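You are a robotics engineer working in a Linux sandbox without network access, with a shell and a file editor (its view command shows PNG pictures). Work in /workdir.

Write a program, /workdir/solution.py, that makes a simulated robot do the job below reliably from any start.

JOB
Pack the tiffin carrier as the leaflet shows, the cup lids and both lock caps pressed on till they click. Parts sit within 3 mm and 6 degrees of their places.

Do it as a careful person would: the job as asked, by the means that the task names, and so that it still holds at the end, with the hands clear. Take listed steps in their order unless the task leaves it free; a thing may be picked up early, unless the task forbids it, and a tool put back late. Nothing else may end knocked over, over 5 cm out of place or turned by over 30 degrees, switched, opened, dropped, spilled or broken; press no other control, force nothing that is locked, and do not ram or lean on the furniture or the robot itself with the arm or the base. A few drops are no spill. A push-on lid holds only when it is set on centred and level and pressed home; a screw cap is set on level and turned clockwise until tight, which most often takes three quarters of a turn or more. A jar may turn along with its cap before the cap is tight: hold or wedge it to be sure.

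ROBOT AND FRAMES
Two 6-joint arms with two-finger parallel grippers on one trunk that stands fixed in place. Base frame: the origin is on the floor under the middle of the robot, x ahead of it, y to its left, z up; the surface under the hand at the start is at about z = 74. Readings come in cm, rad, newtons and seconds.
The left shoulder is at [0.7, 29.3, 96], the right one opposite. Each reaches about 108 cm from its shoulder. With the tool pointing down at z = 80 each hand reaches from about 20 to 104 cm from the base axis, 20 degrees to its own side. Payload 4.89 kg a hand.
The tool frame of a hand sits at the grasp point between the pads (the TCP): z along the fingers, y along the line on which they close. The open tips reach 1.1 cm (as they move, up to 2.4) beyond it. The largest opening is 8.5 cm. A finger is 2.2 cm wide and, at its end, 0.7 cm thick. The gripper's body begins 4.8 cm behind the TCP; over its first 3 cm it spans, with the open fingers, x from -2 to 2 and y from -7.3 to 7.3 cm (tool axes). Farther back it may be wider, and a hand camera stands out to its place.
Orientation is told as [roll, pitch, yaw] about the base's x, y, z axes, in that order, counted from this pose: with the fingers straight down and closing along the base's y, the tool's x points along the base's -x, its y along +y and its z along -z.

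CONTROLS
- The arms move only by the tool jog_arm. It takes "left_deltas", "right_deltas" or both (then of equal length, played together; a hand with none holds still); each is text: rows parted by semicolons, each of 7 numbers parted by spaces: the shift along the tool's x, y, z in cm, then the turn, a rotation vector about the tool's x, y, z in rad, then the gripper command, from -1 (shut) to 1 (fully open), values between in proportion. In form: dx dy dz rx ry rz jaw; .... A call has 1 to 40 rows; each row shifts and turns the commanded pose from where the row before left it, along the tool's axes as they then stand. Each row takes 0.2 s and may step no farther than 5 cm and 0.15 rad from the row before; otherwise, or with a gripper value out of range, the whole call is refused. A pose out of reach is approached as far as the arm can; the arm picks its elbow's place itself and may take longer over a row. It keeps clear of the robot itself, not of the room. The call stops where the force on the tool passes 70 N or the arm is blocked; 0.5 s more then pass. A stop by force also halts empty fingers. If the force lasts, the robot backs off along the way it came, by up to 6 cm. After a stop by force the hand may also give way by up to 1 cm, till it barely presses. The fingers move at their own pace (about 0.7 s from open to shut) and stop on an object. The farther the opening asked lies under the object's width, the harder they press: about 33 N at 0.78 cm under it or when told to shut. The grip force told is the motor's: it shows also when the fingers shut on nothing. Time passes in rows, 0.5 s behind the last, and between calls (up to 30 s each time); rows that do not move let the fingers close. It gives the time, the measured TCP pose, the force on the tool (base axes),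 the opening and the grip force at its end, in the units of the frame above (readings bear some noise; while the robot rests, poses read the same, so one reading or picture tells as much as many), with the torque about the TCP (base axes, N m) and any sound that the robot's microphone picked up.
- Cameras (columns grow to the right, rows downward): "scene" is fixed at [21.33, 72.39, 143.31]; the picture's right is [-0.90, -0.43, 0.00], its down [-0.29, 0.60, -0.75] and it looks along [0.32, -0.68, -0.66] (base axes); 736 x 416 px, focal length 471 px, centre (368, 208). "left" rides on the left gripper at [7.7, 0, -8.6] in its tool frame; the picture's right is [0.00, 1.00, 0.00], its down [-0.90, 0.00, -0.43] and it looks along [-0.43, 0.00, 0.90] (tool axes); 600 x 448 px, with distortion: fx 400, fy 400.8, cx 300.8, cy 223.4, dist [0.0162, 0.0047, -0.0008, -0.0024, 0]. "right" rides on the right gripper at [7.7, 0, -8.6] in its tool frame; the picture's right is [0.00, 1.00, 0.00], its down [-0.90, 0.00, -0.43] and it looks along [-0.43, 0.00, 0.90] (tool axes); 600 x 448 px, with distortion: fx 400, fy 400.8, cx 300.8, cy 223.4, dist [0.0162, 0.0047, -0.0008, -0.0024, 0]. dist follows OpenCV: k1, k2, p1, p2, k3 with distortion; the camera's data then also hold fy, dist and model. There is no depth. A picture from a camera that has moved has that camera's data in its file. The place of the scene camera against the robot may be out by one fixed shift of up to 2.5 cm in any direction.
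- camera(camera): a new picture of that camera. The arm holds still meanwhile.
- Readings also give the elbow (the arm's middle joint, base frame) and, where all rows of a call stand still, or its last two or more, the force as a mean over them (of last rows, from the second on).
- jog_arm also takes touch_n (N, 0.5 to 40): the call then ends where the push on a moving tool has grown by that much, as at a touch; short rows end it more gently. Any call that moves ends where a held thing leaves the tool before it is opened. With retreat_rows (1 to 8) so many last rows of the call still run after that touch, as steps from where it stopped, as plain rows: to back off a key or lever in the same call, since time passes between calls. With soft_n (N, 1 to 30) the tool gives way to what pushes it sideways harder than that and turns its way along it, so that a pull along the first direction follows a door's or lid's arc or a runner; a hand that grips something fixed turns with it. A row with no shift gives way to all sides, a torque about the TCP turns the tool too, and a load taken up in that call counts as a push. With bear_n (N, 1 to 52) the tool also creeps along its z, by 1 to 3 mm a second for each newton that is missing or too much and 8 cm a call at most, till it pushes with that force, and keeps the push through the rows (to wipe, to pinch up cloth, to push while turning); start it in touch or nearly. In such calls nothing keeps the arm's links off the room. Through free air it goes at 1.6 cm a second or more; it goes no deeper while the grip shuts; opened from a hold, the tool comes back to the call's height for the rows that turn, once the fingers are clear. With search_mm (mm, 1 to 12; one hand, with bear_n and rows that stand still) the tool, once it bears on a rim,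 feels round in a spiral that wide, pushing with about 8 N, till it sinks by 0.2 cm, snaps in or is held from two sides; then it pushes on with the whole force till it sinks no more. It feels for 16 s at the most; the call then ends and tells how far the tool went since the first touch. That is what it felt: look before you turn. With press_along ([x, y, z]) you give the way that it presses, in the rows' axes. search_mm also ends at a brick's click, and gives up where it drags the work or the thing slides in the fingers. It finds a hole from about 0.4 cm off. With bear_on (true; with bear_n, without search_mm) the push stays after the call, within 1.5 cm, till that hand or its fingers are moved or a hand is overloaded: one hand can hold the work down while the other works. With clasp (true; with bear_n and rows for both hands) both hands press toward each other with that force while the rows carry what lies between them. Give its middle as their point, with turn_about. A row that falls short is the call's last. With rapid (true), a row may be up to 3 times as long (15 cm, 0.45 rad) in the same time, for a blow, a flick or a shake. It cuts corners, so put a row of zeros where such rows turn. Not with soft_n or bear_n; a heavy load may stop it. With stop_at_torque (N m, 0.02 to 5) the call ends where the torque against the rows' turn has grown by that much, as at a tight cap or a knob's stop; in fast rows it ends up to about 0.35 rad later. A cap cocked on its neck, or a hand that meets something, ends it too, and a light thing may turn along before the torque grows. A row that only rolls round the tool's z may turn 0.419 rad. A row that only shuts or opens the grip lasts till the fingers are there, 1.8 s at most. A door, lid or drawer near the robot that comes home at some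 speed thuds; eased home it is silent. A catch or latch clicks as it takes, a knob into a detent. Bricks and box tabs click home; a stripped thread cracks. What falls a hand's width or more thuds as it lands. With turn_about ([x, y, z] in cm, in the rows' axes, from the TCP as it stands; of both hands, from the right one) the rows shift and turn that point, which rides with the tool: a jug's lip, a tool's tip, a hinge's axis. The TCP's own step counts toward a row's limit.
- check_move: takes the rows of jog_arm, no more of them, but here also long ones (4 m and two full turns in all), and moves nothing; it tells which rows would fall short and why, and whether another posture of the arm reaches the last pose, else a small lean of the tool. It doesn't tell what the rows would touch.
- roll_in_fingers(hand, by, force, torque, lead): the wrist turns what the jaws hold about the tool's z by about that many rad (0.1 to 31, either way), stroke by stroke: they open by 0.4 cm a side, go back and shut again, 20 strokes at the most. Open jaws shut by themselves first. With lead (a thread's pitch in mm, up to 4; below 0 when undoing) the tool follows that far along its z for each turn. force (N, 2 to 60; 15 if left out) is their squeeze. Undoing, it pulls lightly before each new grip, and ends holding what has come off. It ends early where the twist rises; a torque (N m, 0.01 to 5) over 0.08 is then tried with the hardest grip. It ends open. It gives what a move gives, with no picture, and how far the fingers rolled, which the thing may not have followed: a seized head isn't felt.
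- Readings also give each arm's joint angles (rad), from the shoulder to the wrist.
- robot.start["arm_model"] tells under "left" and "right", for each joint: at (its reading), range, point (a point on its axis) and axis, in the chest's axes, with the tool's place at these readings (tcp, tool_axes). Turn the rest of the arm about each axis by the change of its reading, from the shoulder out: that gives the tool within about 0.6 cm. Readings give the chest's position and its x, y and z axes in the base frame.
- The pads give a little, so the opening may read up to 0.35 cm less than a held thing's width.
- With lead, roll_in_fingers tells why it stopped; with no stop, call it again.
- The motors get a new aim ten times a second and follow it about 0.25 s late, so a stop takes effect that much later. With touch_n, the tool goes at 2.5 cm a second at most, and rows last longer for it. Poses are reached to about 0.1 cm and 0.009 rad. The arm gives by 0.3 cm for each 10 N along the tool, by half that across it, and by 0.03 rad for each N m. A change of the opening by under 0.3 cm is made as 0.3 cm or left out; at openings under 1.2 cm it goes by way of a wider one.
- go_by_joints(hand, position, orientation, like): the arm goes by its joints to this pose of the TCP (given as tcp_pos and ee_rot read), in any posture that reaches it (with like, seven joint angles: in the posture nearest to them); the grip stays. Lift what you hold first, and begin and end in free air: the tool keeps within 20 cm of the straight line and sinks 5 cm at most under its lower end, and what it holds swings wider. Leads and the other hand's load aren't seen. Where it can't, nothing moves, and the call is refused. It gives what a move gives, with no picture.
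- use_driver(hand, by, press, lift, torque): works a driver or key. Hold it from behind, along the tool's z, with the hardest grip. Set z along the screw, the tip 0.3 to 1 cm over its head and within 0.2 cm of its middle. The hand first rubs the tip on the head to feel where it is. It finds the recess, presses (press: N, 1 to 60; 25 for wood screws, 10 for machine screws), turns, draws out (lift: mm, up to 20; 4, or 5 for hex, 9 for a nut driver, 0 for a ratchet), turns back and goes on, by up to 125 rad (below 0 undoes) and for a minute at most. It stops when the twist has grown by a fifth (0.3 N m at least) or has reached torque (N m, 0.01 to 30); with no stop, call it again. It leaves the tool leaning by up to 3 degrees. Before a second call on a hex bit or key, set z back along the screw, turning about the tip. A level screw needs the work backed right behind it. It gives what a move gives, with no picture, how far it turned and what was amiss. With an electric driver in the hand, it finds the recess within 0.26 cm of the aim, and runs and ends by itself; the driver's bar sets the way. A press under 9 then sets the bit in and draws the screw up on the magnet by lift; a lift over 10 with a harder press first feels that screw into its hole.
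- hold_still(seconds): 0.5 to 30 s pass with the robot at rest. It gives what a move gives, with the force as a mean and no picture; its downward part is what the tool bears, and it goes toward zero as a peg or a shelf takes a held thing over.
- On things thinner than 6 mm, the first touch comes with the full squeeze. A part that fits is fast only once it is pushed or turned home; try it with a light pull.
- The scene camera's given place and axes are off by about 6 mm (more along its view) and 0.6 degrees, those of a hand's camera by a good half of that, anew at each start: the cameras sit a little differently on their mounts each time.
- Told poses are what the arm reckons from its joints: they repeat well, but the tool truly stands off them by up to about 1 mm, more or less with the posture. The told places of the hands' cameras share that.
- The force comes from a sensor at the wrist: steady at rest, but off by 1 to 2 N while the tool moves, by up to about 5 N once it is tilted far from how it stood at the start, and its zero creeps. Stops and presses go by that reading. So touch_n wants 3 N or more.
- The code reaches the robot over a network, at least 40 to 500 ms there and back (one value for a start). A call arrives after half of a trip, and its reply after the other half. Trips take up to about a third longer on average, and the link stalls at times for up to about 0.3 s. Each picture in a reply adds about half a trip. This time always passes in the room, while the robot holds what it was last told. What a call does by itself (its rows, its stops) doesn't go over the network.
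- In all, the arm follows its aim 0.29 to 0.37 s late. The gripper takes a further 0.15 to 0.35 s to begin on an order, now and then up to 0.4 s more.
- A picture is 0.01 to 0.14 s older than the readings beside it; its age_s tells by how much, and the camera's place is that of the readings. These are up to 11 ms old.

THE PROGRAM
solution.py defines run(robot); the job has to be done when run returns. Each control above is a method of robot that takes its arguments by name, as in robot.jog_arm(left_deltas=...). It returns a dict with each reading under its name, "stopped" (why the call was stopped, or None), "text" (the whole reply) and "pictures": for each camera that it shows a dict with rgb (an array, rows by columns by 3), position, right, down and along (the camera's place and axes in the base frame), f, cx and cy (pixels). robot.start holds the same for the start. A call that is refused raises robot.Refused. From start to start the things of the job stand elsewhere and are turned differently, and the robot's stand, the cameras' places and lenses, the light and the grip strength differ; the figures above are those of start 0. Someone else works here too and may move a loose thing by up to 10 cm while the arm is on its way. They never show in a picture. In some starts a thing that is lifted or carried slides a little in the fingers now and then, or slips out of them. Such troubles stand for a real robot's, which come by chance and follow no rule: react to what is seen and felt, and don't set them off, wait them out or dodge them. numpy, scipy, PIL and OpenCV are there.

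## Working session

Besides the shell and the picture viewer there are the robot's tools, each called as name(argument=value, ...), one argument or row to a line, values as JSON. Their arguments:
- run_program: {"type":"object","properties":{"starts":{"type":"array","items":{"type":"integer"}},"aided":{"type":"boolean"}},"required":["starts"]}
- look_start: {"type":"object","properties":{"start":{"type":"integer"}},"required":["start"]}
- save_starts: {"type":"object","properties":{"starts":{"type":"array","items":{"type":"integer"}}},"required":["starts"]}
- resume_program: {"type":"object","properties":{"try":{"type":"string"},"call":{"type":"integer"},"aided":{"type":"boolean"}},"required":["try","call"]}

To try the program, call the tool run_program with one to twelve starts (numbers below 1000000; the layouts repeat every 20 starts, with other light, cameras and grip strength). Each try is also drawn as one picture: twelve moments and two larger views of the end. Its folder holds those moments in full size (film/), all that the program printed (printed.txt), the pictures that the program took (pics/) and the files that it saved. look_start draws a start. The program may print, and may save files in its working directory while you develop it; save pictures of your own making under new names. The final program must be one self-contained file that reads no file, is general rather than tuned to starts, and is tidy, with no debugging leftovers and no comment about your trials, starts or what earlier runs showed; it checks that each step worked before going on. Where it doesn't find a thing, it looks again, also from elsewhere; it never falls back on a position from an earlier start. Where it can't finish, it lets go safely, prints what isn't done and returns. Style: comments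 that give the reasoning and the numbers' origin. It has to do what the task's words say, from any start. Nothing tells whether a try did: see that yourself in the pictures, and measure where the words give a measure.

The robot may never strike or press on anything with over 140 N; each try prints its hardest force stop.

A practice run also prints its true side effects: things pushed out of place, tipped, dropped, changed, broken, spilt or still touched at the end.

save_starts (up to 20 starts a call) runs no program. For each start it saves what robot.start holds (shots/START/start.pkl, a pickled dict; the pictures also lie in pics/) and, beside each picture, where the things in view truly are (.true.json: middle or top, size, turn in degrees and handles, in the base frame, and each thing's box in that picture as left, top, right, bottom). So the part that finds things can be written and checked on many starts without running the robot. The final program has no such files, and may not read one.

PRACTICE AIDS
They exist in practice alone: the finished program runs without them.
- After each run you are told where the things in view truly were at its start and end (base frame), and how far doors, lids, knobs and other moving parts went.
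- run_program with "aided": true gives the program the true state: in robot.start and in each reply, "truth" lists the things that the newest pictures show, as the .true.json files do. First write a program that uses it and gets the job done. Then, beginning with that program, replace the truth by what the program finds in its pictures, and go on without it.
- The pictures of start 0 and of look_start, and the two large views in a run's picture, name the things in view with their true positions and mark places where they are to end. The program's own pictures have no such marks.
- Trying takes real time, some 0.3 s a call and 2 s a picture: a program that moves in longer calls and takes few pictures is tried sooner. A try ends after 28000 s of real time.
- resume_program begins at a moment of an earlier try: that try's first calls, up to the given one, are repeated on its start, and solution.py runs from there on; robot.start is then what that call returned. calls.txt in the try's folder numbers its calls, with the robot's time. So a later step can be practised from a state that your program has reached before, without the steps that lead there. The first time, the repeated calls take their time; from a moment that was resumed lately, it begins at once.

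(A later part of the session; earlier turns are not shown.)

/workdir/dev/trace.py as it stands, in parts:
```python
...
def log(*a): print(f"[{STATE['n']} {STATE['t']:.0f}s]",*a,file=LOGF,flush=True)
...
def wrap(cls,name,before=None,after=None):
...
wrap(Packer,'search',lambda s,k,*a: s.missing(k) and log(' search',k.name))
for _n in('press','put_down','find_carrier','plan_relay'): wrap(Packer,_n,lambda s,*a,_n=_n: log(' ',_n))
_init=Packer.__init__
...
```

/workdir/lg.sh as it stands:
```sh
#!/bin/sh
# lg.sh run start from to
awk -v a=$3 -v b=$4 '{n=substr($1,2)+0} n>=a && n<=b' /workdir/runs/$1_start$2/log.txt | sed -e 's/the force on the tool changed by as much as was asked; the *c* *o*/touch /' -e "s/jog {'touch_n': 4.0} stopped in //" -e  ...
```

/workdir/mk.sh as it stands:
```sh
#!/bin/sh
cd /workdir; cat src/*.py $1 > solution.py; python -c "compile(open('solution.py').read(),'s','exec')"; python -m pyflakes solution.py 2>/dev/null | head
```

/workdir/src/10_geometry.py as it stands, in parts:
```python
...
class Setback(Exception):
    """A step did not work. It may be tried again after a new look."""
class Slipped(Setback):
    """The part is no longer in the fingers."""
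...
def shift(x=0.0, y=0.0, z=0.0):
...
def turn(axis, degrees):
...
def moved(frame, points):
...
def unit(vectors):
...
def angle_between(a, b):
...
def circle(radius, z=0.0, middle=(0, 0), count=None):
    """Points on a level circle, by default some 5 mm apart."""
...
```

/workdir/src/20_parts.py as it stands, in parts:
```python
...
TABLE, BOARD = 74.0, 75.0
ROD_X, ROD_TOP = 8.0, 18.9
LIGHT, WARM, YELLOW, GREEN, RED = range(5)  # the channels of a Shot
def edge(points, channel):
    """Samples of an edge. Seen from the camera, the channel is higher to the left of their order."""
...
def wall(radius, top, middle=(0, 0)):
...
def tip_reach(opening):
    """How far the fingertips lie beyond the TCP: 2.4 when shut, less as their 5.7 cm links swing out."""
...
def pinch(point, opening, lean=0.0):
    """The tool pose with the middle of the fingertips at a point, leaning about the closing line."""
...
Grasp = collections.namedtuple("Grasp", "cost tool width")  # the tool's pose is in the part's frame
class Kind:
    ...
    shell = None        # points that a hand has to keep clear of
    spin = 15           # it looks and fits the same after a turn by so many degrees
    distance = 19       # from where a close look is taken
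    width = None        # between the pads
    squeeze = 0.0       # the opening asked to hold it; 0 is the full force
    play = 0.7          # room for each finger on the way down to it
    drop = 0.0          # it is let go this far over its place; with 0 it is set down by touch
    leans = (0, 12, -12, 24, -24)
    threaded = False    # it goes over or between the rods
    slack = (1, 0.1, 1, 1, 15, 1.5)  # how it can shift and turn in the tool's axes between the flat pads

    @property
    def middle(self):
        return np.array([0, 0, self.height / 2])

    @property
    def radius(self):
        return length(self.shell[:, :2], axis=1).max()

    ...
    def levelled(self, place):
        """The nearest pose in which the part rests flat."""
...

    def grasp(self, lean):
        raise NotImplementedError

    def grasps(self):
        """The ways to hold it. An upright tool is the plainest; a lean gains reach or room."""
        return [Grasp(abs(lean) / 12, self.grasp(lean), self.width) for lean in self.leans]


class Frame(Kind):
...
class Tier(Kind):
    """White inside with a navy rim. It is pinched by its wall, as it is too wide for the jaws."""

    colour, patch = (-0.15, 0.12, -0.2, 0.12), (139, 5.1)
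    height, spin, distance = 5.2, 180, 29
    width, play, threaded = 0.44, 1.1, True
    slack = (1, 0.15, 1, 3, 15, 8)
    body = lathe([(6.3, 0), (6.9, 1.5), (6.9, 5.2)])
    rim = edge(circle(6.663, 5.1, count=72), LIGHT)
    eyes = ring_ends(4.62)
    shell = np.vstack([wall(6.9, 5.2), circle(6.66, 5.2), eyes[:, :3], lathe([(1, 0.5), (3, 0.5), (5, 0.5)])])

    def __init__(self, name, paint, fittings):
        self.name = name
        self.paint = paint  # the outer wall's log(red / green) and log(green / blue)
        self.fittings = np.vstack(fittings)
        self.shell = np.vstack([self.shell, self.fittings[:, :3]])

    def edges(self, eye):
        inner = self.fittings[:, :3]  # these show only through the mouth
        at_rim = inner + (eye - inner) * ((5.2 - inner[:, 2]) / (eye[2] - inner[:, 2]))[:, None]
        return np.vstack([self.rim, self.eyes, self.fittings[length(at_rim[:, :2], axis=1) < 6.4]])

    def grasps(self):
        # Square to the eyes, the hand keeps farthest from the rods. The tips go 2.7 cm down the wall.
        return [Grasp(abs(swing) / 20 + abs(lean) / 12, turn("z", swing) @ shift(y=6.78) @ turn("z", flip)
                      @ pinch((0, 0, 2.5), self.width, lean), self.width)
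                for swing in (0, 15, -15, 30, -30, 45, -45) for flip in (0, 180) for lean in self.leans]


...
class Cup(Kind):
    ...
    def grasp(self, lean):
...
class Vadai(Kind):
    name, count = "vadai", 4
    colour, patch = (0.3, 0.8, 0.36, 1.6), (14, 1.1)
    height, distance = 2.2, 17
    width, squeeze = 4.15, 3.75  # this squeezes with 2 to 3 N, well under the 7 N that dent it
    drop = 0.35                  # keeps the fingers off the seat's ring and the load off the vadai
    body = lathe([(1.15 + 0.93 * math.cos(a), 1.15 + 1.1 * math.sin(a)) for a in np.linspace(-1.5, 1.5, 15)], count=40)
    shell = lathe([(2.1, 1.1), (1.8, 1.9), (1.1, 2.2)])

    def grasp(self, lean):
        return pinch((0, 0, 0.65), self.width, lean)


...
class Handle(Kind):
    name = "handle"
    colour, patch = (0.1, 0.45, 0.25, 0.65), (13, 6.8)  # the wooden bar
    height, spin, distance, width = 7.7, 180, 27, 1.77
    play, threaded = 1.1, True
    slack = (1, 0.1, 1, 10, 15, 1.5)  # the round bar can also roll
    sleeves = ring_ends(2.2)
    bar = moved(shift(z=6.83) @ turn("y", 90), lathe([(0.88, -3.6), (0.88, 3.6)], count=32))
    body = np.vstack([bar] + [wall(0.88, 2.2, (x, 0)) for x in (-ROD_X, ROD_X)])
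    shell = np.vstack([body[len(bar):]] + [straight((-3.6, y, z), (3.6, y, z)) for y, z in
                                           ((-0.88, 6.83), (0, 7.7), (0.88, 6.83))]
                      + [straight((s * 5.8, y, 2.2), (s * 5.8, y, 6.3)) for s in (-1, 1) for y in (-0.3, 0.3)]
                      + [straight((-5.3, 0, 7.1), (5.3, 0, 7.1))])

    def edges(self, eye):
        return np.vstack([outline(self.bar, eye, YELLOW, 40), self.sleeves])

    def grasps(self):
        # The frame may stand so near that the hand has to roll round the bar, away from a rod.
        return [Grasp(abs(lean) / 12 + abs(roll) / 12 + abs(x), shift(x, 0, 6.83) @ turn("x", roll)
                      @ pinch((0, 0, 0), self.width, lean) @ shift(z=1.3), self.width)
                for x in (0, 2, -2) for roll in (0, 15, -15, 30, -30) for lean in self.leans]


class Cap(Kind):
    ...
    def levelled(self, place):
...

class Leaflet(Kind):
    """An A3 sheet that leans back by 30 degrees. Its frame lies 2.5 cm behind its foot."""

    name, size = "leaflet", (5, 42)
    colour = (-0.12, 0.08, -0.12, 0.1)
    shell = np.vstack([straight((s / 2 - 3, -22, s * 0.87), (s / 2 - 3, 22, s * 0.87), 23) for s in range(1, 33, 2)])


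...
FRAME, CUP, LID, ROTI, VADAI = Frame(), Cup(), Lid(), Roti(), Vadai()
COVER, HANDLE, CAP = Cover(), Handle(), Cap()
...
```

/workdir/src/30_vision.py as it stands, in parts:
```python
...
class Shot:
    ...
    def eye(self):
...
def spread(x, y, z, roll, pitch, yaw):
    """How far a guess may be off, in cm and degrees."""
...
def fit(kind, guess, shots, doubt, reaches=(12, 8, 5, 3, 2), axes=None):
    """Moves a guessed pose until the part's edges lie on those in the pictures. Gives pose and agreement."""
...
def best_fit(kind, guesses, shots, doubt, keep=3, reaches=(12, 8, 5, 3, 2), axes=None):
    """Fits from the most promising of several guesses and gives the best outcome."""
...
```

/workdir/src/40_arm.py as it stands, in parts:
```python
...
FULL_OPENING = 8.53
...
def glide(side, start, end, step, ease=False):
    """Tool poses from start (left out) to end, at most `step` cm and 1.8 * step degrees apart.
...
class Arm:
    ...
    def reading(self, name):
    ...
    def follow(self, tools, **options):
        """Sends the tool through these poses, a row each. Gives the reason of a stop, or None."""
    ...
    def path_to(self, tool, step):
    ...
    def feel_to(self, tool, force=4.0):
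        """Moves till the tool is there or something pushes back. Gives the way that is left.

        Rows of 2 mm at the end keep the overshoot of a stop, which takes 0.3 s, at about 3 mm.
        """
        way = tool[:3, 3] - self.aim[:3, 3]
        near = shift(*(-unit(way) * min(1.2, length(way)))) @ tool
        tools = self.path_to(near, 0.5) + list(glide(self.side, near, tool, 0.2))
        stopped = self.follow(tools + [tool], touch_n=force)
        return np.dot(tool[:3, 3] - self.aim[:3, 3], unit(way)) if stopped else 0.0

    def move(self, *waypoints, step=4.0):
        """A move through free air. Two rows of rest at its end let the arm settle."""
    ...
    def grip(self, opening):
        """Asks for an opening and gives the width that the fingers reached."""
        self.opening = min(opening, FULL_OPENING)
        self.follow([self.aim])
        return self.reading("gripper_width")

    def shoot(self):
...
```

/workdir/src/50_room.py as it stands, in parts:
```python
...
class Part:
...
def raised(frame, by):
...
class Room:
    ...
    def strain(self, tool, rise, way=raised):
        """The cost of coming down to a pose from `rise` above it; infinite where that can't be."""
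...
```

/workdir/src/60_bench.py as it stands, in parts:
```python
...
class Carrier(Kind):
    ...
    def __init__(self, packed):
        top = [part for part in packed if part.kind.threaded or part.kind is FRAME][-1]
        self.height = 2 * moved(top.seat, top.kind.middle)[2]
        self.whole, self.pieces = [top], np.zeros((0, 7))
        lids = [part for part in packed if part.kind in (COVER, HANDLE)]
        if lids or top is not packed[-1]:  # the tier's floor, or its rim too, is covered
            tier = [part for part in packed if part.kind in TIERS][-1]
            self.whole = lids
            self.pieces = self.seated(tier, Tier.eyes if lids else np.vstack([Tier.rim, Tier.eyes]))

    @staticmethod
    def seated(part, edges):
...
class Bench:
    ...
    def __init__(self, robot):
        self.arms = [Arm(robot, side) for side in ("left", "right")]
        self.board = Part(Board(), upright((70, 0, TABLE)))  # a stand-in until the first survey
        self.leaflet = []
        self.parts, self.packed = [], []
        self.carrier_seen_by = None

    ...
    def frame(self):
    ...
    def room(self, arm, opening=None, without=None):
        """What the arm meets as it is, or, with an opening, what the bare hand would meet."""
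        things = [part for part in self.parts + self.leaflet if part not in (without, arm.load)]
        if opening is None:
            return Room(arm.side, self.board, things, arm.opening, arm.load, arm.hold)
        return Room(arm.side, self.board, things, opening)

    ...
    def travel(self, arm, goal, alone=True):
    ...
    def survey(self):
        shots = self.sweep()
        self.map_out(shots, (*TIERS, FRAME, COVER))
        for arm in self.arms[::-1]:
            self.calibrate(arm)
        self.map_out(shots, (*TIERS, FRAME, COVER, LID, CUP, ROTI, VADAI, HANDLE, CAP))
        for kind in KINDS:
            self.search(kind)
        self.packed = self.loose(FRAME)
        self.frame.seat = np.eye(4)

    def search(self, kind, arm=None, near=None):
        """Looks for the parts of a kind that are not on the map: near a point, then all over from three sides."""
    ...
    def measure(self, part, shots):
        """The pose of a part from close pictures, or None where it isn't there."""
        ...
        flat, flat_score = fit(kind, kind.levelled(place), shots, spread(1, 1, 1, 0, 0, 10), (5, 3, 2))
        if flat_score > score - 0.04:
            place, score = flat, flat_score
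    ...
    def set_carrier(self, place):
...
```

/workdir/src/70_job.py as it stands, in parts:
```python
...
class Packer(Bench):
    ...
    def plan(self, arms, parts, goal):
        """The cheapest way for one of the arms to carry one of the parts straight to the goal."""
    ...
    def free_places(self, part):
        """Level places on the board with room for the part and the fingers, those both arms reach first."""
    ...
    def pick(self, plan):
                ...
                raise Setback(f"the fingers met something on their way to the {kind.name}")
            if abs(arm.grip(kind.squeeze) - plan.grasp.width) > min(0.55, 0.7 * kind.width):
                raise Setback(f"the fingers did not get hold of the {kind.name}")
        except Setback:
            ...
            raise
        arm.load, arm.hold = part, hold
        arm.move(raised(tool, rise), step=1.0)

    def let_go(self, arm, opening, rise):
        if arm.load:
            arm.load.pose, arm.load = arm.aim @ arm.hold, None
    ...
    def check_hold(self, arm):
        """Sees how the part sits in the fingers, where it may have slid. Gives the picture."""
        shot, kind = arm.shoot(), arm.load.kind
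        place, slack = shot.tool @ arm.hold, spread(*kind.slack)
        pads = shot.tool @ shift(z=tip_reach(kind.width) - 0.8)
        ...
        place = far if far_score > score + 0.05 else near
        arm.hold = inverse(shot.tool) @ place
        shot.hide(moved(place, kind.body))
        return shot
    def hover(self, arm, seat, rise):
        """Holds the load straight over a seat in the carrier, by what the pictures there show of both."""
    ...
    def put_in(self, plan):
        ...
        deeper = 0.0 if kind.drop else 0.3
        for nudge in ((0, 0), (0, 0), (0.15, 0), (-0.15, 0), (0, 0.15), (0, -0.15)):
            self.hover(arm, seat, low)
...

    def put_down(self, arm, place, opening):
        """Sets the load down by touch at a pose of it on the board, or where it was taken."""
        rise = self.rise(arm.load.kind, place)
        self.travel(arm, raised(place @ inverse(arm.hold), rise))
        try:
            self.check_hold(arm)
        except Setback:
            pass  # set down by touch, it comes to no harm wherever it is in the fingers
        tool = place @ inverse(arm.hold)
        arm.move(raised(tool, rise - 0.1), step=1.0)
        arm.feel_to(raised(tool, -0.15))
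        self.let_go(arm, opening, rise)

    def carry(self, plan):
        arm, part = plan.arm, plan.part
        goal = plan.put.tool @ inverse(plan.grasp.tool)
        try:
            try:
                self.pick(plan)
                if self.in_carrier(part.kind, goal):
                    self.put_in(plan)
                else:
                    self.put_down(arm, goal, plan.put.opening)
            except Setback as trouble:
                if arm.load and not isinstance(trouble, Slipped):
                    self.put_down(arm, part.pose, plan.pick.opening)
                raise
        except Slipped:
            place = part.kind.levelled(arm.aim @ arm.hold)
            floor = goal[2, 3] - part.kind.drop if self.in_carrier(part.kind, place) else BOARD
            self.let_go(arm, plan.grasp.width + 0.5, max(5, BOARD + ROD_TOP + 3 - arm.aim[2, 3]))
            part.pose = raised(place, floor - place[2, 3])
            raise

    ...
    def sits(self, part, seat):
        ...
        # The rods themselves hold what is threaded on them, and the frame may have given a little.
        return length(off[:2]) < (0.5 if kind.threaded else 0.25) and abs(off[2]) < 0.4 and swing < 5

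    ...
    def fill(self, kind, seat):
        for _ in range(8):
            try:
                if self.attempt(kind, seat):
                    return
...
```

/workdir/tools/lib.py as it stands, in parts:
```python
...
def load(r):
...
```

```bash
cd /workdir && python - <<'E'
def sub(f,a,b,n=1):
    s=open(f).read();assert s.count(a)==n,(f,a,s.count(a));open(f,'w').write(s.replace(a,b))
P,V,A,B,J=('src/'+x for x in ('20_parts.py','30_vision.py','40_arm.py','60_bench.py','70_job.py'))
sub(P,"""    threaded = False    # it goes over or between the rods
    slack = (1, 0.1, 1, 1, 15, 1.5)  # how it can shift and turn in the tool's axes between the flat pads
""","""    soft = False        # it dents, so the fingers feel their way to it
    threaded = False    # it goes over or between the rods
    eye_height = None   # of the underside of the eyes that take the rods
    slack = (1, 0.1, 1, 1, 15, 1.5)  # how it can shift and turn in the tool's axes between the flat pads
""")
sub(P,"""    width, play, threaded = 0.44, 1.1, True
    slack = (1, 0.15, 1, 3, 15, 8)
""","""    width, play, threaded, eye_height = 0.44, 1.1, True, 4.2
    slack = (0.15, 0.1, 1, 2, 15, 3)  # the pads align its wall, so sliding along them only turns it
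""")
sub(P,"""    width, squeeze = 4.15, 3.75  # this squeezes with 2 to 3 N, well under the 7 N that dent it
    drop = 0.35                  # keeps the fingers off the seat's ring and the load off the vadai
""","""    width, soft = 4.15, True
    drop = 0.35  # keeps the fingers off the seat's ring and the load off the vadai
""")
sub(P,"""    def grasp(self, lean):
        return pinch((0, 0, 0.65), self.width, lean)
""","""    def grasps(self):
        # It is widest 1.15 cm up. The shallower grip is for taking it out of a ring again.
        return [Grasp(abs(lean) / 12 + cost, pinch((0, 0, z), self.width, lean), self.width)
                for z, cost in ((0.65, 0), (1.0, 5)) for lean in self.leans]
""")
sub(P,"""    height, spin, distance, width = 7.7, 180, 27, 1.77
    play, threaded = 1.1, True
""","""    height, spin, distance, width = 7.7, 180, 27, 1.77
    play, threaded, eye_height = 1.1, True, 0.0
""")
sub(P,"""class Leaflet(Kind):""","""class Pins(Kind):
    \"\"\"The two pins in the board on which the handle stands at first.\"\"\"

    name = "pins"
    shell = np.vstack([wall(0.35, 1.3, (x, 0)) for x in (-ROD_X, ROD_X)])


class Leaflet(Kind):""")
sub(A,"""        Rows of 2 mm at the end keep the overshoot of a stop, which takes 0.3 s, at about 3 mm.
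        \"\"\"
        way = tool[:3, 3] - self.aim[:3, 3]
        near = shift(*(-unit(way) * min(1.2, length(way)))) @ tool
        tools = self.path_to(near, 0.5) + list(glide(self.side, near, tool, 0.2))
""","""        Rows of 1.2 mm at the end keep the overshoot of a stop, which takes 0.3 s, under 2 mm or 6 N.
        \"\"\"
        way = tool[:3, 3] - self.aim[:3, 3]
        near = shift(*(-unit(way) * min(1.4, length(way)))) @ tool
        tools = self.path_to(near, 0.5) + list(glide(self.side, near, tool, 0.12))
""")
sub(A,"""        \"\"\"Asks for an opening and gives the width that the fingers reached.\"\"\"
        self.opening = min(opening, FULL_OPENING)
        self.follow([self.aim])
        return self.reading("gripper_width")
""","""        \"\"\"Asks for an opening. Two more rows cover the 0.4 s by which the gripper may start late.\"\"\"
        self.opening = min(opening, FULL_OPENING)
        self.follow([self.aim] * 3)

    def holds(self, kind, width):
        \"\"\"Whether the fingers press on something of this width. Empty, they read 0.2 N at most.\"\"\"
        forces = [self.reading("gripper_force")]
        for _ in range(3 * kind.soft):  # single readings scatter by 0.35 N
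            self.reply = self.robot.hold_still(seconds=0.5)
            forces.append(self.reading("gripper_force"))
        return (np.mean(forces) > (0.45 if kind.soft else 6)
                and abs(self.reading("gripper_width") - width) < min(0.55, 0.7 * width))

    def close_on(self, kind, width):
        \"\"\"Takes hold of a part. False where the fingers don't find it.

        Asked for over a millimetre less than they meet, the jaws drive with 20 N, which would dent
        soft food. So that is approached by 0.6 mm at a time and held with about 1 N. The jaws make
        no change under 3 mm, hence each try starts from a wider opening.
        \"\"\"
        for opening in np.arange(width + 0.12, width - 0.5, -0.06) if kind.soft else [kind.squeeze]:
            if kind.soft:
                self.grip(opening + 0.4)
            self.grip(opening)
            if self.holds(kind, width):
                return True
        return False
""")
sub(B,"""            self.pieces = self.seated(tier, Tier.eyes if lids else np.vstack([Tier.rim, Tier.eyes]))
""","""            # In the shadow of a held tier the navy rim stands out only by its colour.
            rim = edge(Tier.rim[:, :3], WARM)
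            self.pieces = self.seated(tier, Tier.eyes if lids else np.vstack([rim, Tier.eyes]))
""")
sub(B,"""        self.leaflet = []
        self.parts,""","""        self.leaflet, self.pins = [], []
        self.parts,""")
sub(B,"self.parts + self.leaflet if part","self.parts + self.leaflet + self.pins if part")
sub(B,"""        self.frame.seat = np.eye(4)
""","""        self.frame.seat = np.eye(4)
        self.set_carrier(FRAME.levelled(self.frame.pose))
""")
sub(B,"flat_score > score - 0.04","flat_score > score - 0.07")
sub(J,"""            if abs(arm.grip(kind.squeeze) - plan.grasp.width) > min(0.55, 0.7 * kind.width):
""","""            if not arm.close_on(kind, plan.grasp.width):
""")
sub(J,"""        arm.load, arm.hold = part, hold
        arm.move(raised(tool, rise), step=1.0)
""","""        arm.load, arm.hold = part, hold
        if kind is HANDLE and not self.pins:
            self.pins = [Part(Pins(), place)]
        arm.move(raised(tool, rise), step=1.0)
""")
s=open(J).read();a=s.index("        place, slack = shot.tool @ arm.hold");b=s.index("        arm.hold = inverse(shot.tool) @ place\n")
s=s[:a]+'''        believed = shot.tool @ arm.hold
        place, score = fit(kind, believed, [shot], spread(0.1, 0.1, 0, 0, 0, 1), (5, 3, 2))
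        pads = shot.tool @ shift(0, moved(arm.hold, kind.middle)[1], tip_reach(kind.width) - 0.8)
        guesses = [raised(pads @ turn("y", swing) @ inverse(pads) @ believed, -down)
                   for down, swing in itertools.product((0, 0.5, 1.0), (0, -15, 15))]
        slid, slid_score = best_fit(kind, guesses, [shot], spread(*kind.slack), 3, (24, 14, 8, 5, 3, 2), pads)
        if max(score, slid_score) < 0.5:
            if arm.holds(kind, arm.reading("gripper_width") if kind.squeeze else kind.width):
                raise Setback(f"the {kind.name} is not seen in the fingers")
            raise Slipped(f"the {kind.name} is not in the fingers")
        # One picture tells height to 2.5 mm and tilt to 3 degrees, so only more counts as a slide.
        far_off = (length(moved(slid, kind.middle) - moved(place, kind.middle)) > 0.25
                   or angle_between(slid[:3, 2], place[:3, 2]) > 3)
        if slid_score > score + 0.1 and (far_off or score < 0.5):
            place = slid
'''+s[b:]
a=s.index("        for nudge in ((0, 0), (0, 0), (0.15, 0)");b=s.index("    def put_down(")
s=s[:a]+'''        # The last 1.4 cm of a feeling move are the slow ones, so one such move ends just past the rods' tips.
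        stages = [] if kind.eye_height is None else [ROD_TOP - seat[2, 3] - kind.eye_height - 0.9]
        # A cup has only 1.1 mm of play in its ring; where it meets the ring, it is tried all round.
        for nudge in [(0, 0, 0)] * 2 + list(circle(0.3 if kind.threaded else 0.15, count=6)[[0, 3, 1, 4, 2, 5]]):
            self.hover(arm, seat, low)
            tool = shift(*nudge) @ self.frame.pose @ seat @ inverse(arm.hold)
            arm.move(raised(tool, low - 0.1), step=1.0)
            # Rims and rings stop a part 0.5 to 0.7 cm over its seat.
            if (all(arm.feel_to(raised(tool, stage)) == 0 for stage in stages)
                    and arm.feel_to(raised(tool, -deeper)) < deeper + (0.9 if stages else 0.38)):
                self.let_go(arm, plan.put.opening, high)
                return
            arm.move(raised(tool, low), step=0.7)
        raise Setback(f"the {kind.name} does not go into its place")

'''+s[b:]
a=s.index("    def put_down(");b=s.index("    def carry(")
s=s[:a]+'''    def put_down(self, arm, place, opening):
        """Sets the load down by touch at a pose of it on the board, or where it was taken."""
        rise = self.rise(arm.load.kind, place)
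        self.travel(arm, raised(place @ inverse(arm.hold), rise))
        try:
            self.check_hold(arm)
        except Slipped:
            raise
        except Setback:
            pass  # set down by touch, it comes to no harm wherever it is in the fingers
        tool = place @ inverse(arm.hold)
        arm.move(raised(tool, rise - 0.1), step=1.0)
        arm.feel_to(raised(tool, arm.load.kind.drop / 3 or -0.15))
        self.let_go(arm, opening, rise)

    def unload(self, arm, opening):
        """Frees the hand: back where the load was taken, else at a free place, else straight down."""
        room = self.room(arm, opening, arm.load)
        elsewhere = (place for place in itertools.islice(self.free_places(arm.load), 60)
                     if room.strain(place @ inverse(arm.hold), 5) < 5)
        for place in itertools.chain([arm.load.pose], itertools.islice(elsewhere, 3)):
            try:
                return self.put_down(arm, place, opening)
            except Slipped:
                raise
            except Setback:
                if not arm.load:
                    raise
        height = moved(arm.aim @ arm.hold, arm.load.kind.body)[:, 2].min() - TABLE
        arm.feel_to(raised(arm.aim, -height))
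        self.let_go(arm, opening, max(5, height))

'''+s[b:]
s=s.replace("""                    self.put_down(arm, part.pose, plan.pick.opening)
""","""                    self.unload(arm, plan.pick.opening)
""")
s=s.replace("""        return length(off[:2]) < (0.5 if kind.threaded else 0.25) and""","""        return length(off[:2]) < (0.5 if kind.threaded else 0.28) and""")
s=s.replace("for _ in range(8):\n            try:\n                if self.attempt","for _ in range(10):\n            try:\n                if self.attempt")
open(J,'w').write(s)
s=open('dev/trace.py').read()
s=s.replace("for _n in('press','put_down',","wrap(Arm,'holds',None,lambda s,r,x,k,w: (k.soft or not r) and log('   holds',r,'asked %.2f'%s.opening,s.reading('gripper_width'),s.reading('gripper_force')))\nfor _n in('press','unload','put_down',")
open('dev/trace.py','w').write(s)
E
cat > src/00_head.py <<'E'
"""Packs the tiffin carrier in the order of its leaflet.

The hand cameras map the table and are calibrated on a tier. Every part is measured again by
laying a model of its edges over two close pictures, carried by whichever arm and grasp have the
most room, set down by touch and checked in its seat. Lids and caps are pressed till they click.
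A step that fails is tried again after a new look.

Lengths are in cm and poses are 4 x 4 matrices in the base frame, unless a comment says otherwise.
"""

E
./mk.sh dev/trace.py
```

```text
(no output)
```

```bash
cd /workdir && python - <<'E'
def sub(f,a,b,n=1):
    s=open(f).read();assert s.count(a)==n,(f,a,s.count(a));open(f,'w').write(s.replace(a,b))
J='src/70_job.py'
sub(J,'arm.holds(kind, arm.reading("gripper_width") if kind.squeeze else kind.width)','arm.holds(kind, kind.width)')
sub(J,'arm.load.kind.drop / 3 or -0.15','-0.15')
E
./mk.sh dev/trace.py
```

```text
(no output)
```

run_program(
  starts=[0,3,8,13],
  aided=true,
)

```text
start 0: the program ran to its end; ended at 1719 s after 720 calls; force stops 0; side effects: none; picture: runs/018_start0/film.png
truly, at the start (base frame, cm): tiffin frame middle [69.5, -9.5, 84.4], turned -90.0 degrees; green tiffin tier middle [75.8, 35.0, 77.6], turned -22.0 degrees; cream tiffin tier middle [73.5, 9.0, 77.6], turned 0.0 degrees; pink tiffin tier middle [73.5, -28.0, 77.6], turned 0.0 degrees; dhal cup middle [60.5, 30.0, 76.5], turned -90.0 degrees; dhal cup middle [60.5, 21.5, 76.5], turned -90.0 degrees; roti parcel middle [57.5, 7.3, 76.6], turned 105.0 degrees; roti parcel middle [58.1, 43.8, 75.6], turned -123.0 degrees; vadai fritter middle [47.4, -25.7, 75.1], turned -90.0 degrees; vadai fritter middle [48.3, -41.0, 75.6], turned 12.0 degrees; vadai fritter middle [54.8, -25.1, 76.1], turned 36.0 degrees; vadai fritter middle [56.0, -40.7, 76.1], turned 155.0 degrees; tiffin cover middle [74.5, -45.3, 76.6], turned -90.0 degrees; tiffin handle middle [54.5, -9.5, 78.8], turned -90.0 degrees; orange cup lid middle [53.3, 30.0, 75.8], turned -90.0 degrees; orange cup lid middle [53.3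, 21.0, 75.8], turned -90.0 degrees
truly, at the end (base frame, cm): tiffin frame middle [69.5, -9.5, 84.4], turned -90.0 degrees; green tiffin tier middle [69.5, -9.4, 78.9], turned -90.0 degrees; cream tiffin tier middle [69.5, -9.5, 83.6], turned 90.0 degrees; pink tiffin tier middle [69.6, -9.5, 88.3], turned 90.0 degrees; roti parcel middle [72.1, -9.4, 83.1], turned 90.0 degrees; roti parcel middle [66.9, -9.4, 83.1], turned 90.0 degrees; vadai fritter middle [66.8, -12.3, 87.3], turned -48.0 degrees; vadai fritter middle [72.1, -11.9, 87.3], turned -11.0 degrees; vadai fritter middle [72.1, -7.0, 87.3], turned -149.0 degrees; tiffin cover middle [74.4, -45.2, 76.6], turned -91.0 degrees; tiffin handle middle [54.5, -9.5, 78.8], turned -90.0 degrees; brass lock cap middle [60.8, -52.5, 75.8], turned 117.0 degrees; brass lock cap middle [63.9, -43.3, 75.8], turned 128.0 degrees
Trying again: the carrier is not seen under the hand.
Trying again: the carrier is not seen under the hand.
Trying again: the carrier is not seen under the hand.
Trying again: the carrier is not seen under the hand.
Trying again: the carrier is not seen under the hand.
Trying again: the carrier is not seen under the hand.
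Trying again: the carrier is not seen under the hand.
Trying again: the carrier is not seen under the hand.
Trying again: the carrier is not seen under the hand.
Trying again: the carrier is not seen under the hand.
Giving up: the cover could not be packed. Not packed: cover, handle, lock cap, lock cap.

start 3: the program ran to its end; ended at 1892 s after 812 calls; force stops 0; side effects: none; picture: runs/018_start3/film.png
truly, at the start (base frame, cm): tiffin frame middle [82.7, -12.4, 84.4], turned -10.0 degrees; green tiffin tier middle [83.5, 26.0, 77.6], turned 0.0 degrees; cream tiffin tier middle [83.5, 9.0, 77.6], turned 0.0 degrees; pink tiffin tier middle [84.8, -29.7, 77.6], turned 178.0 degrees; dhal cup middle [79.9, 40.8, 75.5], turned -54.0 degrees; dhal cup middle [70.5, 21.5, 76.5], turned -90.0 degrees; roti parcel middle [60.0, 10.8, 76.6], turned -54.0 degrees; roti parcel middle [69.8, 7.4, 76.6], turned 79.0 degrees; vadai fritter middle [62.1, -43.9, 76.1], turned -31.0 degrees; vadai fritter middle [61.5, -51.5, 76.1], turned 105.0 degrees; vadai fritter middle [70.2, -25.5, 76.1], turned -90.0 degrees; vadai fritter middle [73.4, -41.5, 76.1], turned -154.0 degrees; tiffin cover middle [84.5, -45.3, 76.6], turned -90.0 degrees; tiffin handle middle [64.5, -9.5, 78.8], turned -90.0 degrees; orange cup lid middle [63.3, 30.0, 75.8], turned -90.0 degrees; orange cup lid middle [63.3, 21.0, 75.8], turned -90.0 degrees
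truly, at the end (base frame, cm): tiffin frame middle [82.6, -12.3, 84.4], turned -11.0 degrees; green tiffin tier middle [82.8, -12.2, 78.9], turned -11.0 degrees; cream tiffin tier middle [82.7, -12.3, 83.6], turned -12.0 degrees; pink tiffin tier middle [82.7, -12.3, 88.3], turned 168.0 degrees; dhal cup middle [82.2, -15.4, 78.3], turned -32.0 degrees; roti parcel middle [83.2, -9.7, 83.1], turned -12.0 degrees; vadai fritter middle [85.6, -10.4, 87.3], turned 19.0 degrees; vadai fritter middle [79.5, -14.3, 87.3], turned 155.0 degrees; vadai fritter middle [80.6, -9.1, 87.3], turned -150.0 degrees; vadai fritter middle [84.6, -15.3, 87.3], turned 163.0 degrees; tiffin cover middle [84.2, -45.3, 76.6], turned -92.0 degrees; tiffin handle middle [64.5, -9.5, 78.8], turned -90.0 degrees; brass lock cap middle [74.9, -52.3, 75.8], turned 113.0 degrees; brass lock cap middle [70.4, -50.4, 75.8], turned -10.0 degrees
Trying again: the green tier does not sit right.
Trying again: the green tier does not sit right.
Trying again: the green tier does not sit right.
Trying again: the green tier does not sit right.
Trying again: the carrier is not seen under the hand.
Trying again: the carrier is not seen under the hand.
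Trying again: the carrier is not seen under the hand.
Trying again: the carrier is not seen under the hand.
Trying again: the carrier is not seen under the hand.
Trying again: the carrier is not seen under the hand.
Trying again: the carrier is not seen under the hand.
Trying again: the carrier is not seen under the hand.
Trying again: the carrier is not seen under the hand.
Trying again: the carrier is not seen under the hand.
Giving up: the cover could not be packed. Not packed: cover, handle, lock cap, lock cap.

start 8: the program ran to its end; ended at 1798 s after 750 calls; force stops 0; side effects: none; picture: runs/018_start8/film.png
truly, at the start (base frame, cm): tiffin frame middle [79.5, -9.5, 84.4], turned -90.0 degrees; green tiffin tier middle [92.6, 25.9, 77.6], turned 179.0 degrees; cream tiffin tier middle [83.5, 9.0, 77.6], turned 0.0 degrees; pink tiffin tier middle [83.5, -28.0, 77.6], turned 0.0 degrees; dhal cup middle [81.1, 41.9, 75.5], turned -30.0 degrees; dhal cup middle [72.7, 28.2, 76.5], turned 63.0 degrees; roti parcel middle [64.4, 18.3, 76.6], turned -10.0 degrees; roti parcel middle [70.7, 9.0, 76.6], turned -90.0 degrees; vadai fritter middle [58.1, -46.0, 75.6], turned 179.0 degrees; vadai fritter middle [69.9, -40.4, 76.1], turned 149.0 degrees; vadai fritter middle [57.8, -13.3, 75.5], turned 38.0 degrees; vadai fritter middle [70.2, -33.0, 76.1], turned -90.0 degrees; tiffin cover middle [83.1, -46.1, 76.6], turned -162.0 degrees; tiffin handle middle [64.5, -9.5, 78.8], turned -90.0 degrees; orange cup lid middle [61.8, 36.7, 75.3], turned -171.0 degrees; orange cup lid middle [63.3, 26.9, 75.8], turned 180.0 degrees
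truly, at the end (base frame, cm): tiffin frame middle [79.5, -9.5, 84.4], turned -90.0 degrees; green tiffin tier middle [79.5, -9.6, 78.9], turned 91.0 degrees; cream tiffin tier middle [79.5, -9.6, 83.6], turned 91.0 degrees; pink tiffin tier middle [79.5, -9.6, 88.3], turned -89.0 degrees; roti parcel middle [76.9, -9.7, 83.1], turned -90.0 degrees; vadai fritter middle [76.7, -6.9, 87.3], turned 136.0 degrees; vadai fritter middle [81.9, -7.1, 87.3], turned -152.0 degrees; vadai fritter middle [82.0, -12.0, 87.3], turned -24.0 degrees; vadai fritter middle [76.9, -12.2, 87.3], turned -35.0 degrees; tiffin cover middle [81.8, -34.4, 76.6], turned -147.0 degrees; tiffin handle middle [64.5, -9.5, 78.8], turned -90.0 degrees; brass lock cap middle [60.1, -51.9, 75.8], turned -52.0 degrees; brass lock cap middle [71.2, -49.4, 75.8], turned -62.0 degrees
Trying again: the carrier is not seen under the hand.
Trying again: the carrier is not seen under the hand.
Trying again: the carrier is not seen under the hand.
Trying again: the cover slipped out of the fingers.
Trying again: the carrier is not seen under the hand.
Trying again: the carrier is not seen under the hand.
Trying again: the carrier is not seen under the hand.
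Trying again: the carrier is not seen under the hand.
Trying again: the carrier is not seen under the hand.
Trying again: the carrier is not seen under the hand.
Trying again: the carrier is not seen under the hand.
Giving up: the cover could not be packed. Not packed: cover, handle, lock cap, lock cap.

start 13: the program ran to its end; ended at 2027 s after 823 calls; force stops 0; side effects: none; picture: runs/018_start13/film.png
truly, at the start (base frame, cm): tiffin frame middle [79.5, 5.5, 84.4], turned -90.0 degrees; green tiffin tier middle [83.5, 41.0, 77.6], turned 0.0 degrees; cream tiffin tier middle [83.5, 24.0, 77.6], turned 0.0 degrees; pink tiffin tier middle [83.5, -13.0, 77.6], turned 0.0 degrees; dhal cup middle [70.5, 45.0, 76.5], turned -90.0 degrees; dhal cup middle [71.8, 54.9, 75.5], turned 47.0 degrees; roti parcel middle [57.6, 26.2, 76.1], turned 92.0 degrees; roti parcel middle [70.7, 24.0, 76.6], turned -90.0 degrees; vadai fritter middle [70.1, -22.9, 76.1], turned -86.0 degrees; vadai fritter middle [70.0, -8.1, 76.1], turned 65.0 degrees; vadai fritter middle [58.7, 13.8, 75.7], turned -92.0 degrees; vadai fritter middle [62.0, -24.1, 76.1], turned -74.0 degrees; tiffin cover middle [84.5, -30.3, 76.6], turned -90.0 degrees; tiffin handle middle [64.5, 5.5, 78.8], turned -90.0 degrees; orange cup lid middle [63.2, 51.8, 75.3], turned 97.0 degrees; orange cup lid middle [63.4, 40.5, 75.8], turned 0.0 degrees
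truly, at the end (base frame, cm): tiffin frame middle [79.5, 5.5, 84.4], turned -90.0 degrees; green tiffin tier middle [79.5, 5.5, 78.9], turned -90.0 degrees; cream tiffin tier middle [79.6, 5.5, 83.6], turned 90.0 degrees; pink tiffin tier middle [79.6, 5.5, 88.3], turned -89.0 degrees; tiffin cover middle [79.6, 5.5, 92.0], turned -59.0 degrees; tiffin handle middle [79.5, 5.5, 94.2], turned -89.0 degrees; brass lock cap middle [67.4, 12.0, 76.0], turned 58.0 degrees
Trying again: the green tier is no longer under the hand.
Trying again: the green tier was not where it was expected.
Trying again: the carrier is not seen under the hand.
Trying again: the lock cap slipped out of the fingers.
Trying again: the lock cap was not where it was expected.
Trying again: the lock cap slipped out of the fingers.
Trying again: the lock cap was not where it was expected.
Trying again: the lock cap was not where it was expected.
Trying again: the lock cap was not where it was expected.
Trying again: the lock cap was not where it was expected.
Trying again: the lock cap was not where it was expected.
Trying again: the lock cap was not where it was expected.
Trying again: the lock cap was not where it was expected.
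Trying again: the lock cap was not where it was expected.
Trying again: the lock cap was not where it was expected.
Trying again: the lock cap was not where it was expected.
Trying again: the lock cap was not where it was expected.
Giving up: the lock cap could not be packed. Not packed: lock cap.
```

```bash
cd /workdir; ls runs | tail -5; grep -n "ATTEMPT" runs/018_start13/log.txt | awk '{print $1,$2,$4,$5}' | tr '\n' ';' | cut -c1-1200; echo; n=$(grep "ATTEMPT cover" runs/018_start13/log.txt | head -1 | tr -d '[' | awk '{print $1}'); ./lg.sh 018 13 $n 700 175
```

```text
017_start13
018_start0
018_start13
018_start3
018_start8
1:[51 123s] green tier;9:[63 166s] green tier;13:[96 230s] green tier;23:[120 301s] dhal cup;36:[144 366s] dhal cup;49:[168 431s] cup lid;67:[204 530s] cup lid;84:[238 620s] cream tier;94:[261 681s] roti parcel;107:[287 739s] roti parcel;120:[311 793s] pink tier;132:[339 870s] vadai [-2.61;148:[384 980s] vadai [-2.61;162:[422 1060s] vadai [;178:[470 1155s] vadai [;195:[515 1241s] cover [;207:[542 1312s] handle [;219:[570 1384s] lock cap;235:[599 1462s] lock cap;245:[619 1510s] lock cap;249:[627 1524s] lock cap;263:[647 1582s] lock cap;269:[685 1658s] lock cap;301:[741 1786s] lock cap;305:[750 1815s] lock cap;309:[758 1838s] lock cap;313:[766 1861s] lock cap;317:[774 1885s] lock cap;321:[782 1907s] lock cap;325:[790 1930s] lock cap;329:[798 1953s] lock cap;333:[806 1975s] lock cap;337:[814 1998s] lock cap;

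[515 1241s] measure vadai [76.67 8.19 87.18] sc 0.86 tilt 0 err[-0.03 -0.01 -0.12] tilt 0/0
[515 1241s] carrier True sc 0.91 shown 0.62 d [0.01 -0.04 -0.02] -0.2 err[0.06 -0.01 0.06] tilt 0/0 dyaw 0.4
[515 1241s] sits True [0.1 0.25 -0.12]
[515 1241s] ATTEMPT cover [0. 0. 15.3]
[515 1241s] find_carrier
[520 1260s] carrier True sc 0.90 shown 1.00 d [-0.02 -0.07 -0.01] 0.2 err[0.03 -0.08 0.04] tilt 0/0 dyaw 0.6
[524 1268s] measure cover [84.47 -30.32 76.64] sc 0.99 tilt 0 err[-0.03 -0.02 0.04] tilt 0/0
[524 1268s] carry right cost 1.0 g1.0 pick 0.0/4.59 put 0.0/4.59 lean 12,12 to [79.53 5.42 90.29]
[531 1287s] picked w 2.4 gf 43.8
[533 1294s] hold [0.02 -0.01 -0.][0. -0. 0.] sc 0.58 was err[0.03 -0.1 0.14] tilt 0/0 now err[0.02 -0.11 0.14] tilt 0/0
[533 1294s] carrier True sc 0.90 shown 0.33 d [-0. -0.03 0.] -0.0 err[0.03 -0.11 0.04] tilt 0/0 dyaw 0.5
[535 1301s] row 20 (right: touch tcp [79.18, 5.24, 94.27] F [0.2, -2.4, 0.3] w 2.4
[535 1301s] left 0.48
[542 1312s] measure cover [79.53 5.41 91.88] sc 0.96 tilt 0 err[-0.07 -0.09 -0.12] tilt 0/0
[542 1312s] sits True [0.02 0. -0.06]
[542 1312s] ATTEMPT handle [0. 0. 15.3]
[542 1312s] find_carrier
[547 1327s] carrier True sc 0.93 shown 1.00 d [0.03 0.09 -0.03] -0.0 err[0.06 0. 0.01] tilt 0/0 dyaw 0.5
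[551 1336s] measure handle [64.49 5.54 78.87] sc 0.91 tilt 0 err[-0.01 0.04 0.07] tilt 0/0 dyaw -0.0
[551 1336s] carry left cost 1.7 g0.0 pick 0.7/3.97 put 1.0/3.97 lean 0,0 to [79.56 5.5 90.26]
[558 1357s] picked w 1.76 gf 44.4
[560 1363s] hold [0.02 0.01 -0.][-0. -0. -0.1] sc 0.60 was err[0. -0. -0.07] tilt 0/0 dyaw 0.3 now err[0.02 0.02 -0.07] tilt 0/0 dyaw 0.4
[560 1363s] carrier True sc 0.95 shown 0.48 d [0.03 0.01 -0.] -0.0 err[0.09 0.01 0.01] tilt 0/0 dyaw 0.5
[563 1372s] row 16 (left: touch tcp [79.56, 5.52, 98.28] F [-1.0, 0.3, 0.3] w 1.76
[563 1372s] left 0.34
[570 1384s] measure handle [79.5 5.52 94.15] sc 0.89 tilt 0 err[-0. 0.02 -0.05] tilt 0/0 dyaw -0.1
[570 1384s] sits True [0.01 0.09 0.04]
[570 1384s] ATTEMPT lock cap [-7.15 0. 18.65]
[570 1384s] find_carrier
[575 1397s] carrier True sc 0.83 shown 1.00 d [0.01 -0.1 0.06] 0.4 err[0.01 -0.07 0.07] tilt 0/0 dyaw 0.9
[579 1406s] measure lock cap [72.85 -28.68 75.85] sc 0.94 tilt 0 err[-0.05 -0.08 0.05] tilt 0/90
[581 1409s] measure lock cap [72.85 -28.68 75.85] sc 0.94 tilt 0 err[-0.05 -0.08 0.05] tilt 0/90
[581 1409s] carry right cost 5.6 g1.9 pick 3.1/3.49 put 0.5/3.49 lean 22,68 to [80.23 -1.96 94.07]
[588 1430s] picked w 1.67 gf 43.6
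[591 1440s] hold [0.02 0.04 -0.06][0. 0. 0.] sc 0.80 was err[0.07 -0.04 -0.01] tilt 90/1 now err[-0. -0.06 -0.01] tilt 90/1
[591 1440s] carrier False sc 0.57 shown 0.95 d [0. 0. 0.] 0.0 err[0.01 -0.07 0.07] tilt 0/0 dyaw 0.9
[591 1440s] unload
[591 1440s] put_down
[594 1450s] hold [-0.01 -0.02 -0.][-0.1 -0. 0.2] sc 0.93 was err[-0.1 -0.16 0.01] tilt 0/90 now err[-0.08 -0.15 0.01] tilt 0/90
[596 1457s] row 21 (right: touch tcp [72.69, -27.87, 77.66] F [-1.1, -1.9, -1.1] w 1.67
[596 1457s] left 0.18
[599 1462s] ! carry the carrier is not seen under the hand
[599 1462s] ! attempt the carrier is not seen under the hand
[599 1462s] ATTEMPT lock cap [-7.15 0. 18.65]
[599 1462s] find_carrier
[603 1472s] carrier True sc 0.83 shown 1.00 d [-0. -0.02 -0.02] 0.0 err[0.01 -0.1 0.05] tilt 0/0 dyaw 0.9
[607 1480s] measure lock cap [60.32 -3.16 75.83] sc 0.96 tilt 0 err[-12.98 25.44 0.03] tilt 0/87
[609 1487s] measure lock cap [60.32 -3.16 75.83] sc 0.96 tilt 0 err[-12.98 25.44 0.03] tilt 0/87
[609 1487s] carry right cost 5.2 g1.9 pick 2.8/3.49 put 0.5/3.49 lean 22,68 to [80.23 -1.99 94.05]
[616 1504s] jog {} stopped in row 10 (right: the held thing left the tool; the commanded pose is now th tcp [61.08, -3.1, 82.63] F [-0.6, -3.0, -1.6] w 0.0
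[616 1504s] ! pick the lock cap slipped out of the fingers
[619 1510s] ! carry the lock cap slipped out of the fingers
[619 1510s] ! attempt the lock cap slipped out of the fingers
[619 1510s] ATTEMPT lock cap [-7.15 0. 18.65]
[623 1518s] measure lock cap None
[623 1518s] search lock cap
[627 1524s] ! attempt the lock cap was not where it was expected
[627 1524s] ATTEMPT lock cap [-7.15 0. 18.65]
[631 1535s] measure lock cap [73.23 -28.61 75.9] sc 0.92 tilt 0 err[-0.07 -0.01 0.1] tilt 0/87
[633 1538s] measure lock cap [73.23 -28.61 75.9] sc 0.92 tilt 0 err[-0.07 -0.01 0.1] tilt 0/87
[633 1538s] carry right cost 5.1 g1.9 pick 2.6/3.49 put 0.5/3.49 lean 22,68 to [80.23 -1.99 94.05]
[640 1559s] picked w 1.67 gf 44.2
[643 1569s] hold [-0.57 0.03 0.8][-0. -3.3 -0.1] sc 0.88 was err[0.04 -0.14 0.05] tilt 90/2 now err[0.69 0.57 0.27] tilt 93/2
[643 1569s] carrier False sc 0.56 shown 0.98 d [0. 0. 0.] 0.0 err[0.01 -0.1 0.05] tilt 0/0 dyaw 0.9
[643 1569s] unload
[643 1569s] put_down
[644 1576s] jog {} stopped in row 32 (right: the held thing left the tool; the commanded pose is now th thud tcp [73.17, -27.86, 99.11] F [-1.0, -2.6, -2.0] w 0.0
[644 1576s] ! put_down the lock cap slipped out of the fingers
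[644 1576s] ! unload the lock cap slipped out of the fingers
[647 1582s] ! carry the lock cap slipped out of the fingers
[647 1582s] ! attempt the lock cap slipped out of the fingers
[647 1582s] ATTEMPT lock cap [-7.15 0. 18.65]
[647 1582s] find_carrier
[651 1590s] carrier True sc 0.83 shown 1.00 d [0.01 -0.02 0.03] -0.0 err[0.02 -0.11 0.09] tilt 0/0 dyaw 0.9
[655 1599s] measure lock cap None
[655 1599s] search lock cap
[685 1658s] ! attempt the lock cap was not where it was expected
[685 1658s] ATTEMPT lock cap [-7.15 0. 18.65]
[689 1670s] measure lock cap [58.03 -3.73 74.91] sc 0.76 tilt 0 err[-9.37 -15.73 -1.09] tilt 0/0
[691 1673s] measure lock cap [57.8 -3.76 74.87] sc 0.89 tilt 0 err[-9.6 -15.76 -1.13] tilt 0/0
[691 1673s] carry right cost 5.7 g1.9 pick 3.1/3.49 put 0.7/3.49 lean 22,68 to [79.41 -1.8 94.09]
[698 1690s] picked w 1.67 gf 43.4
```

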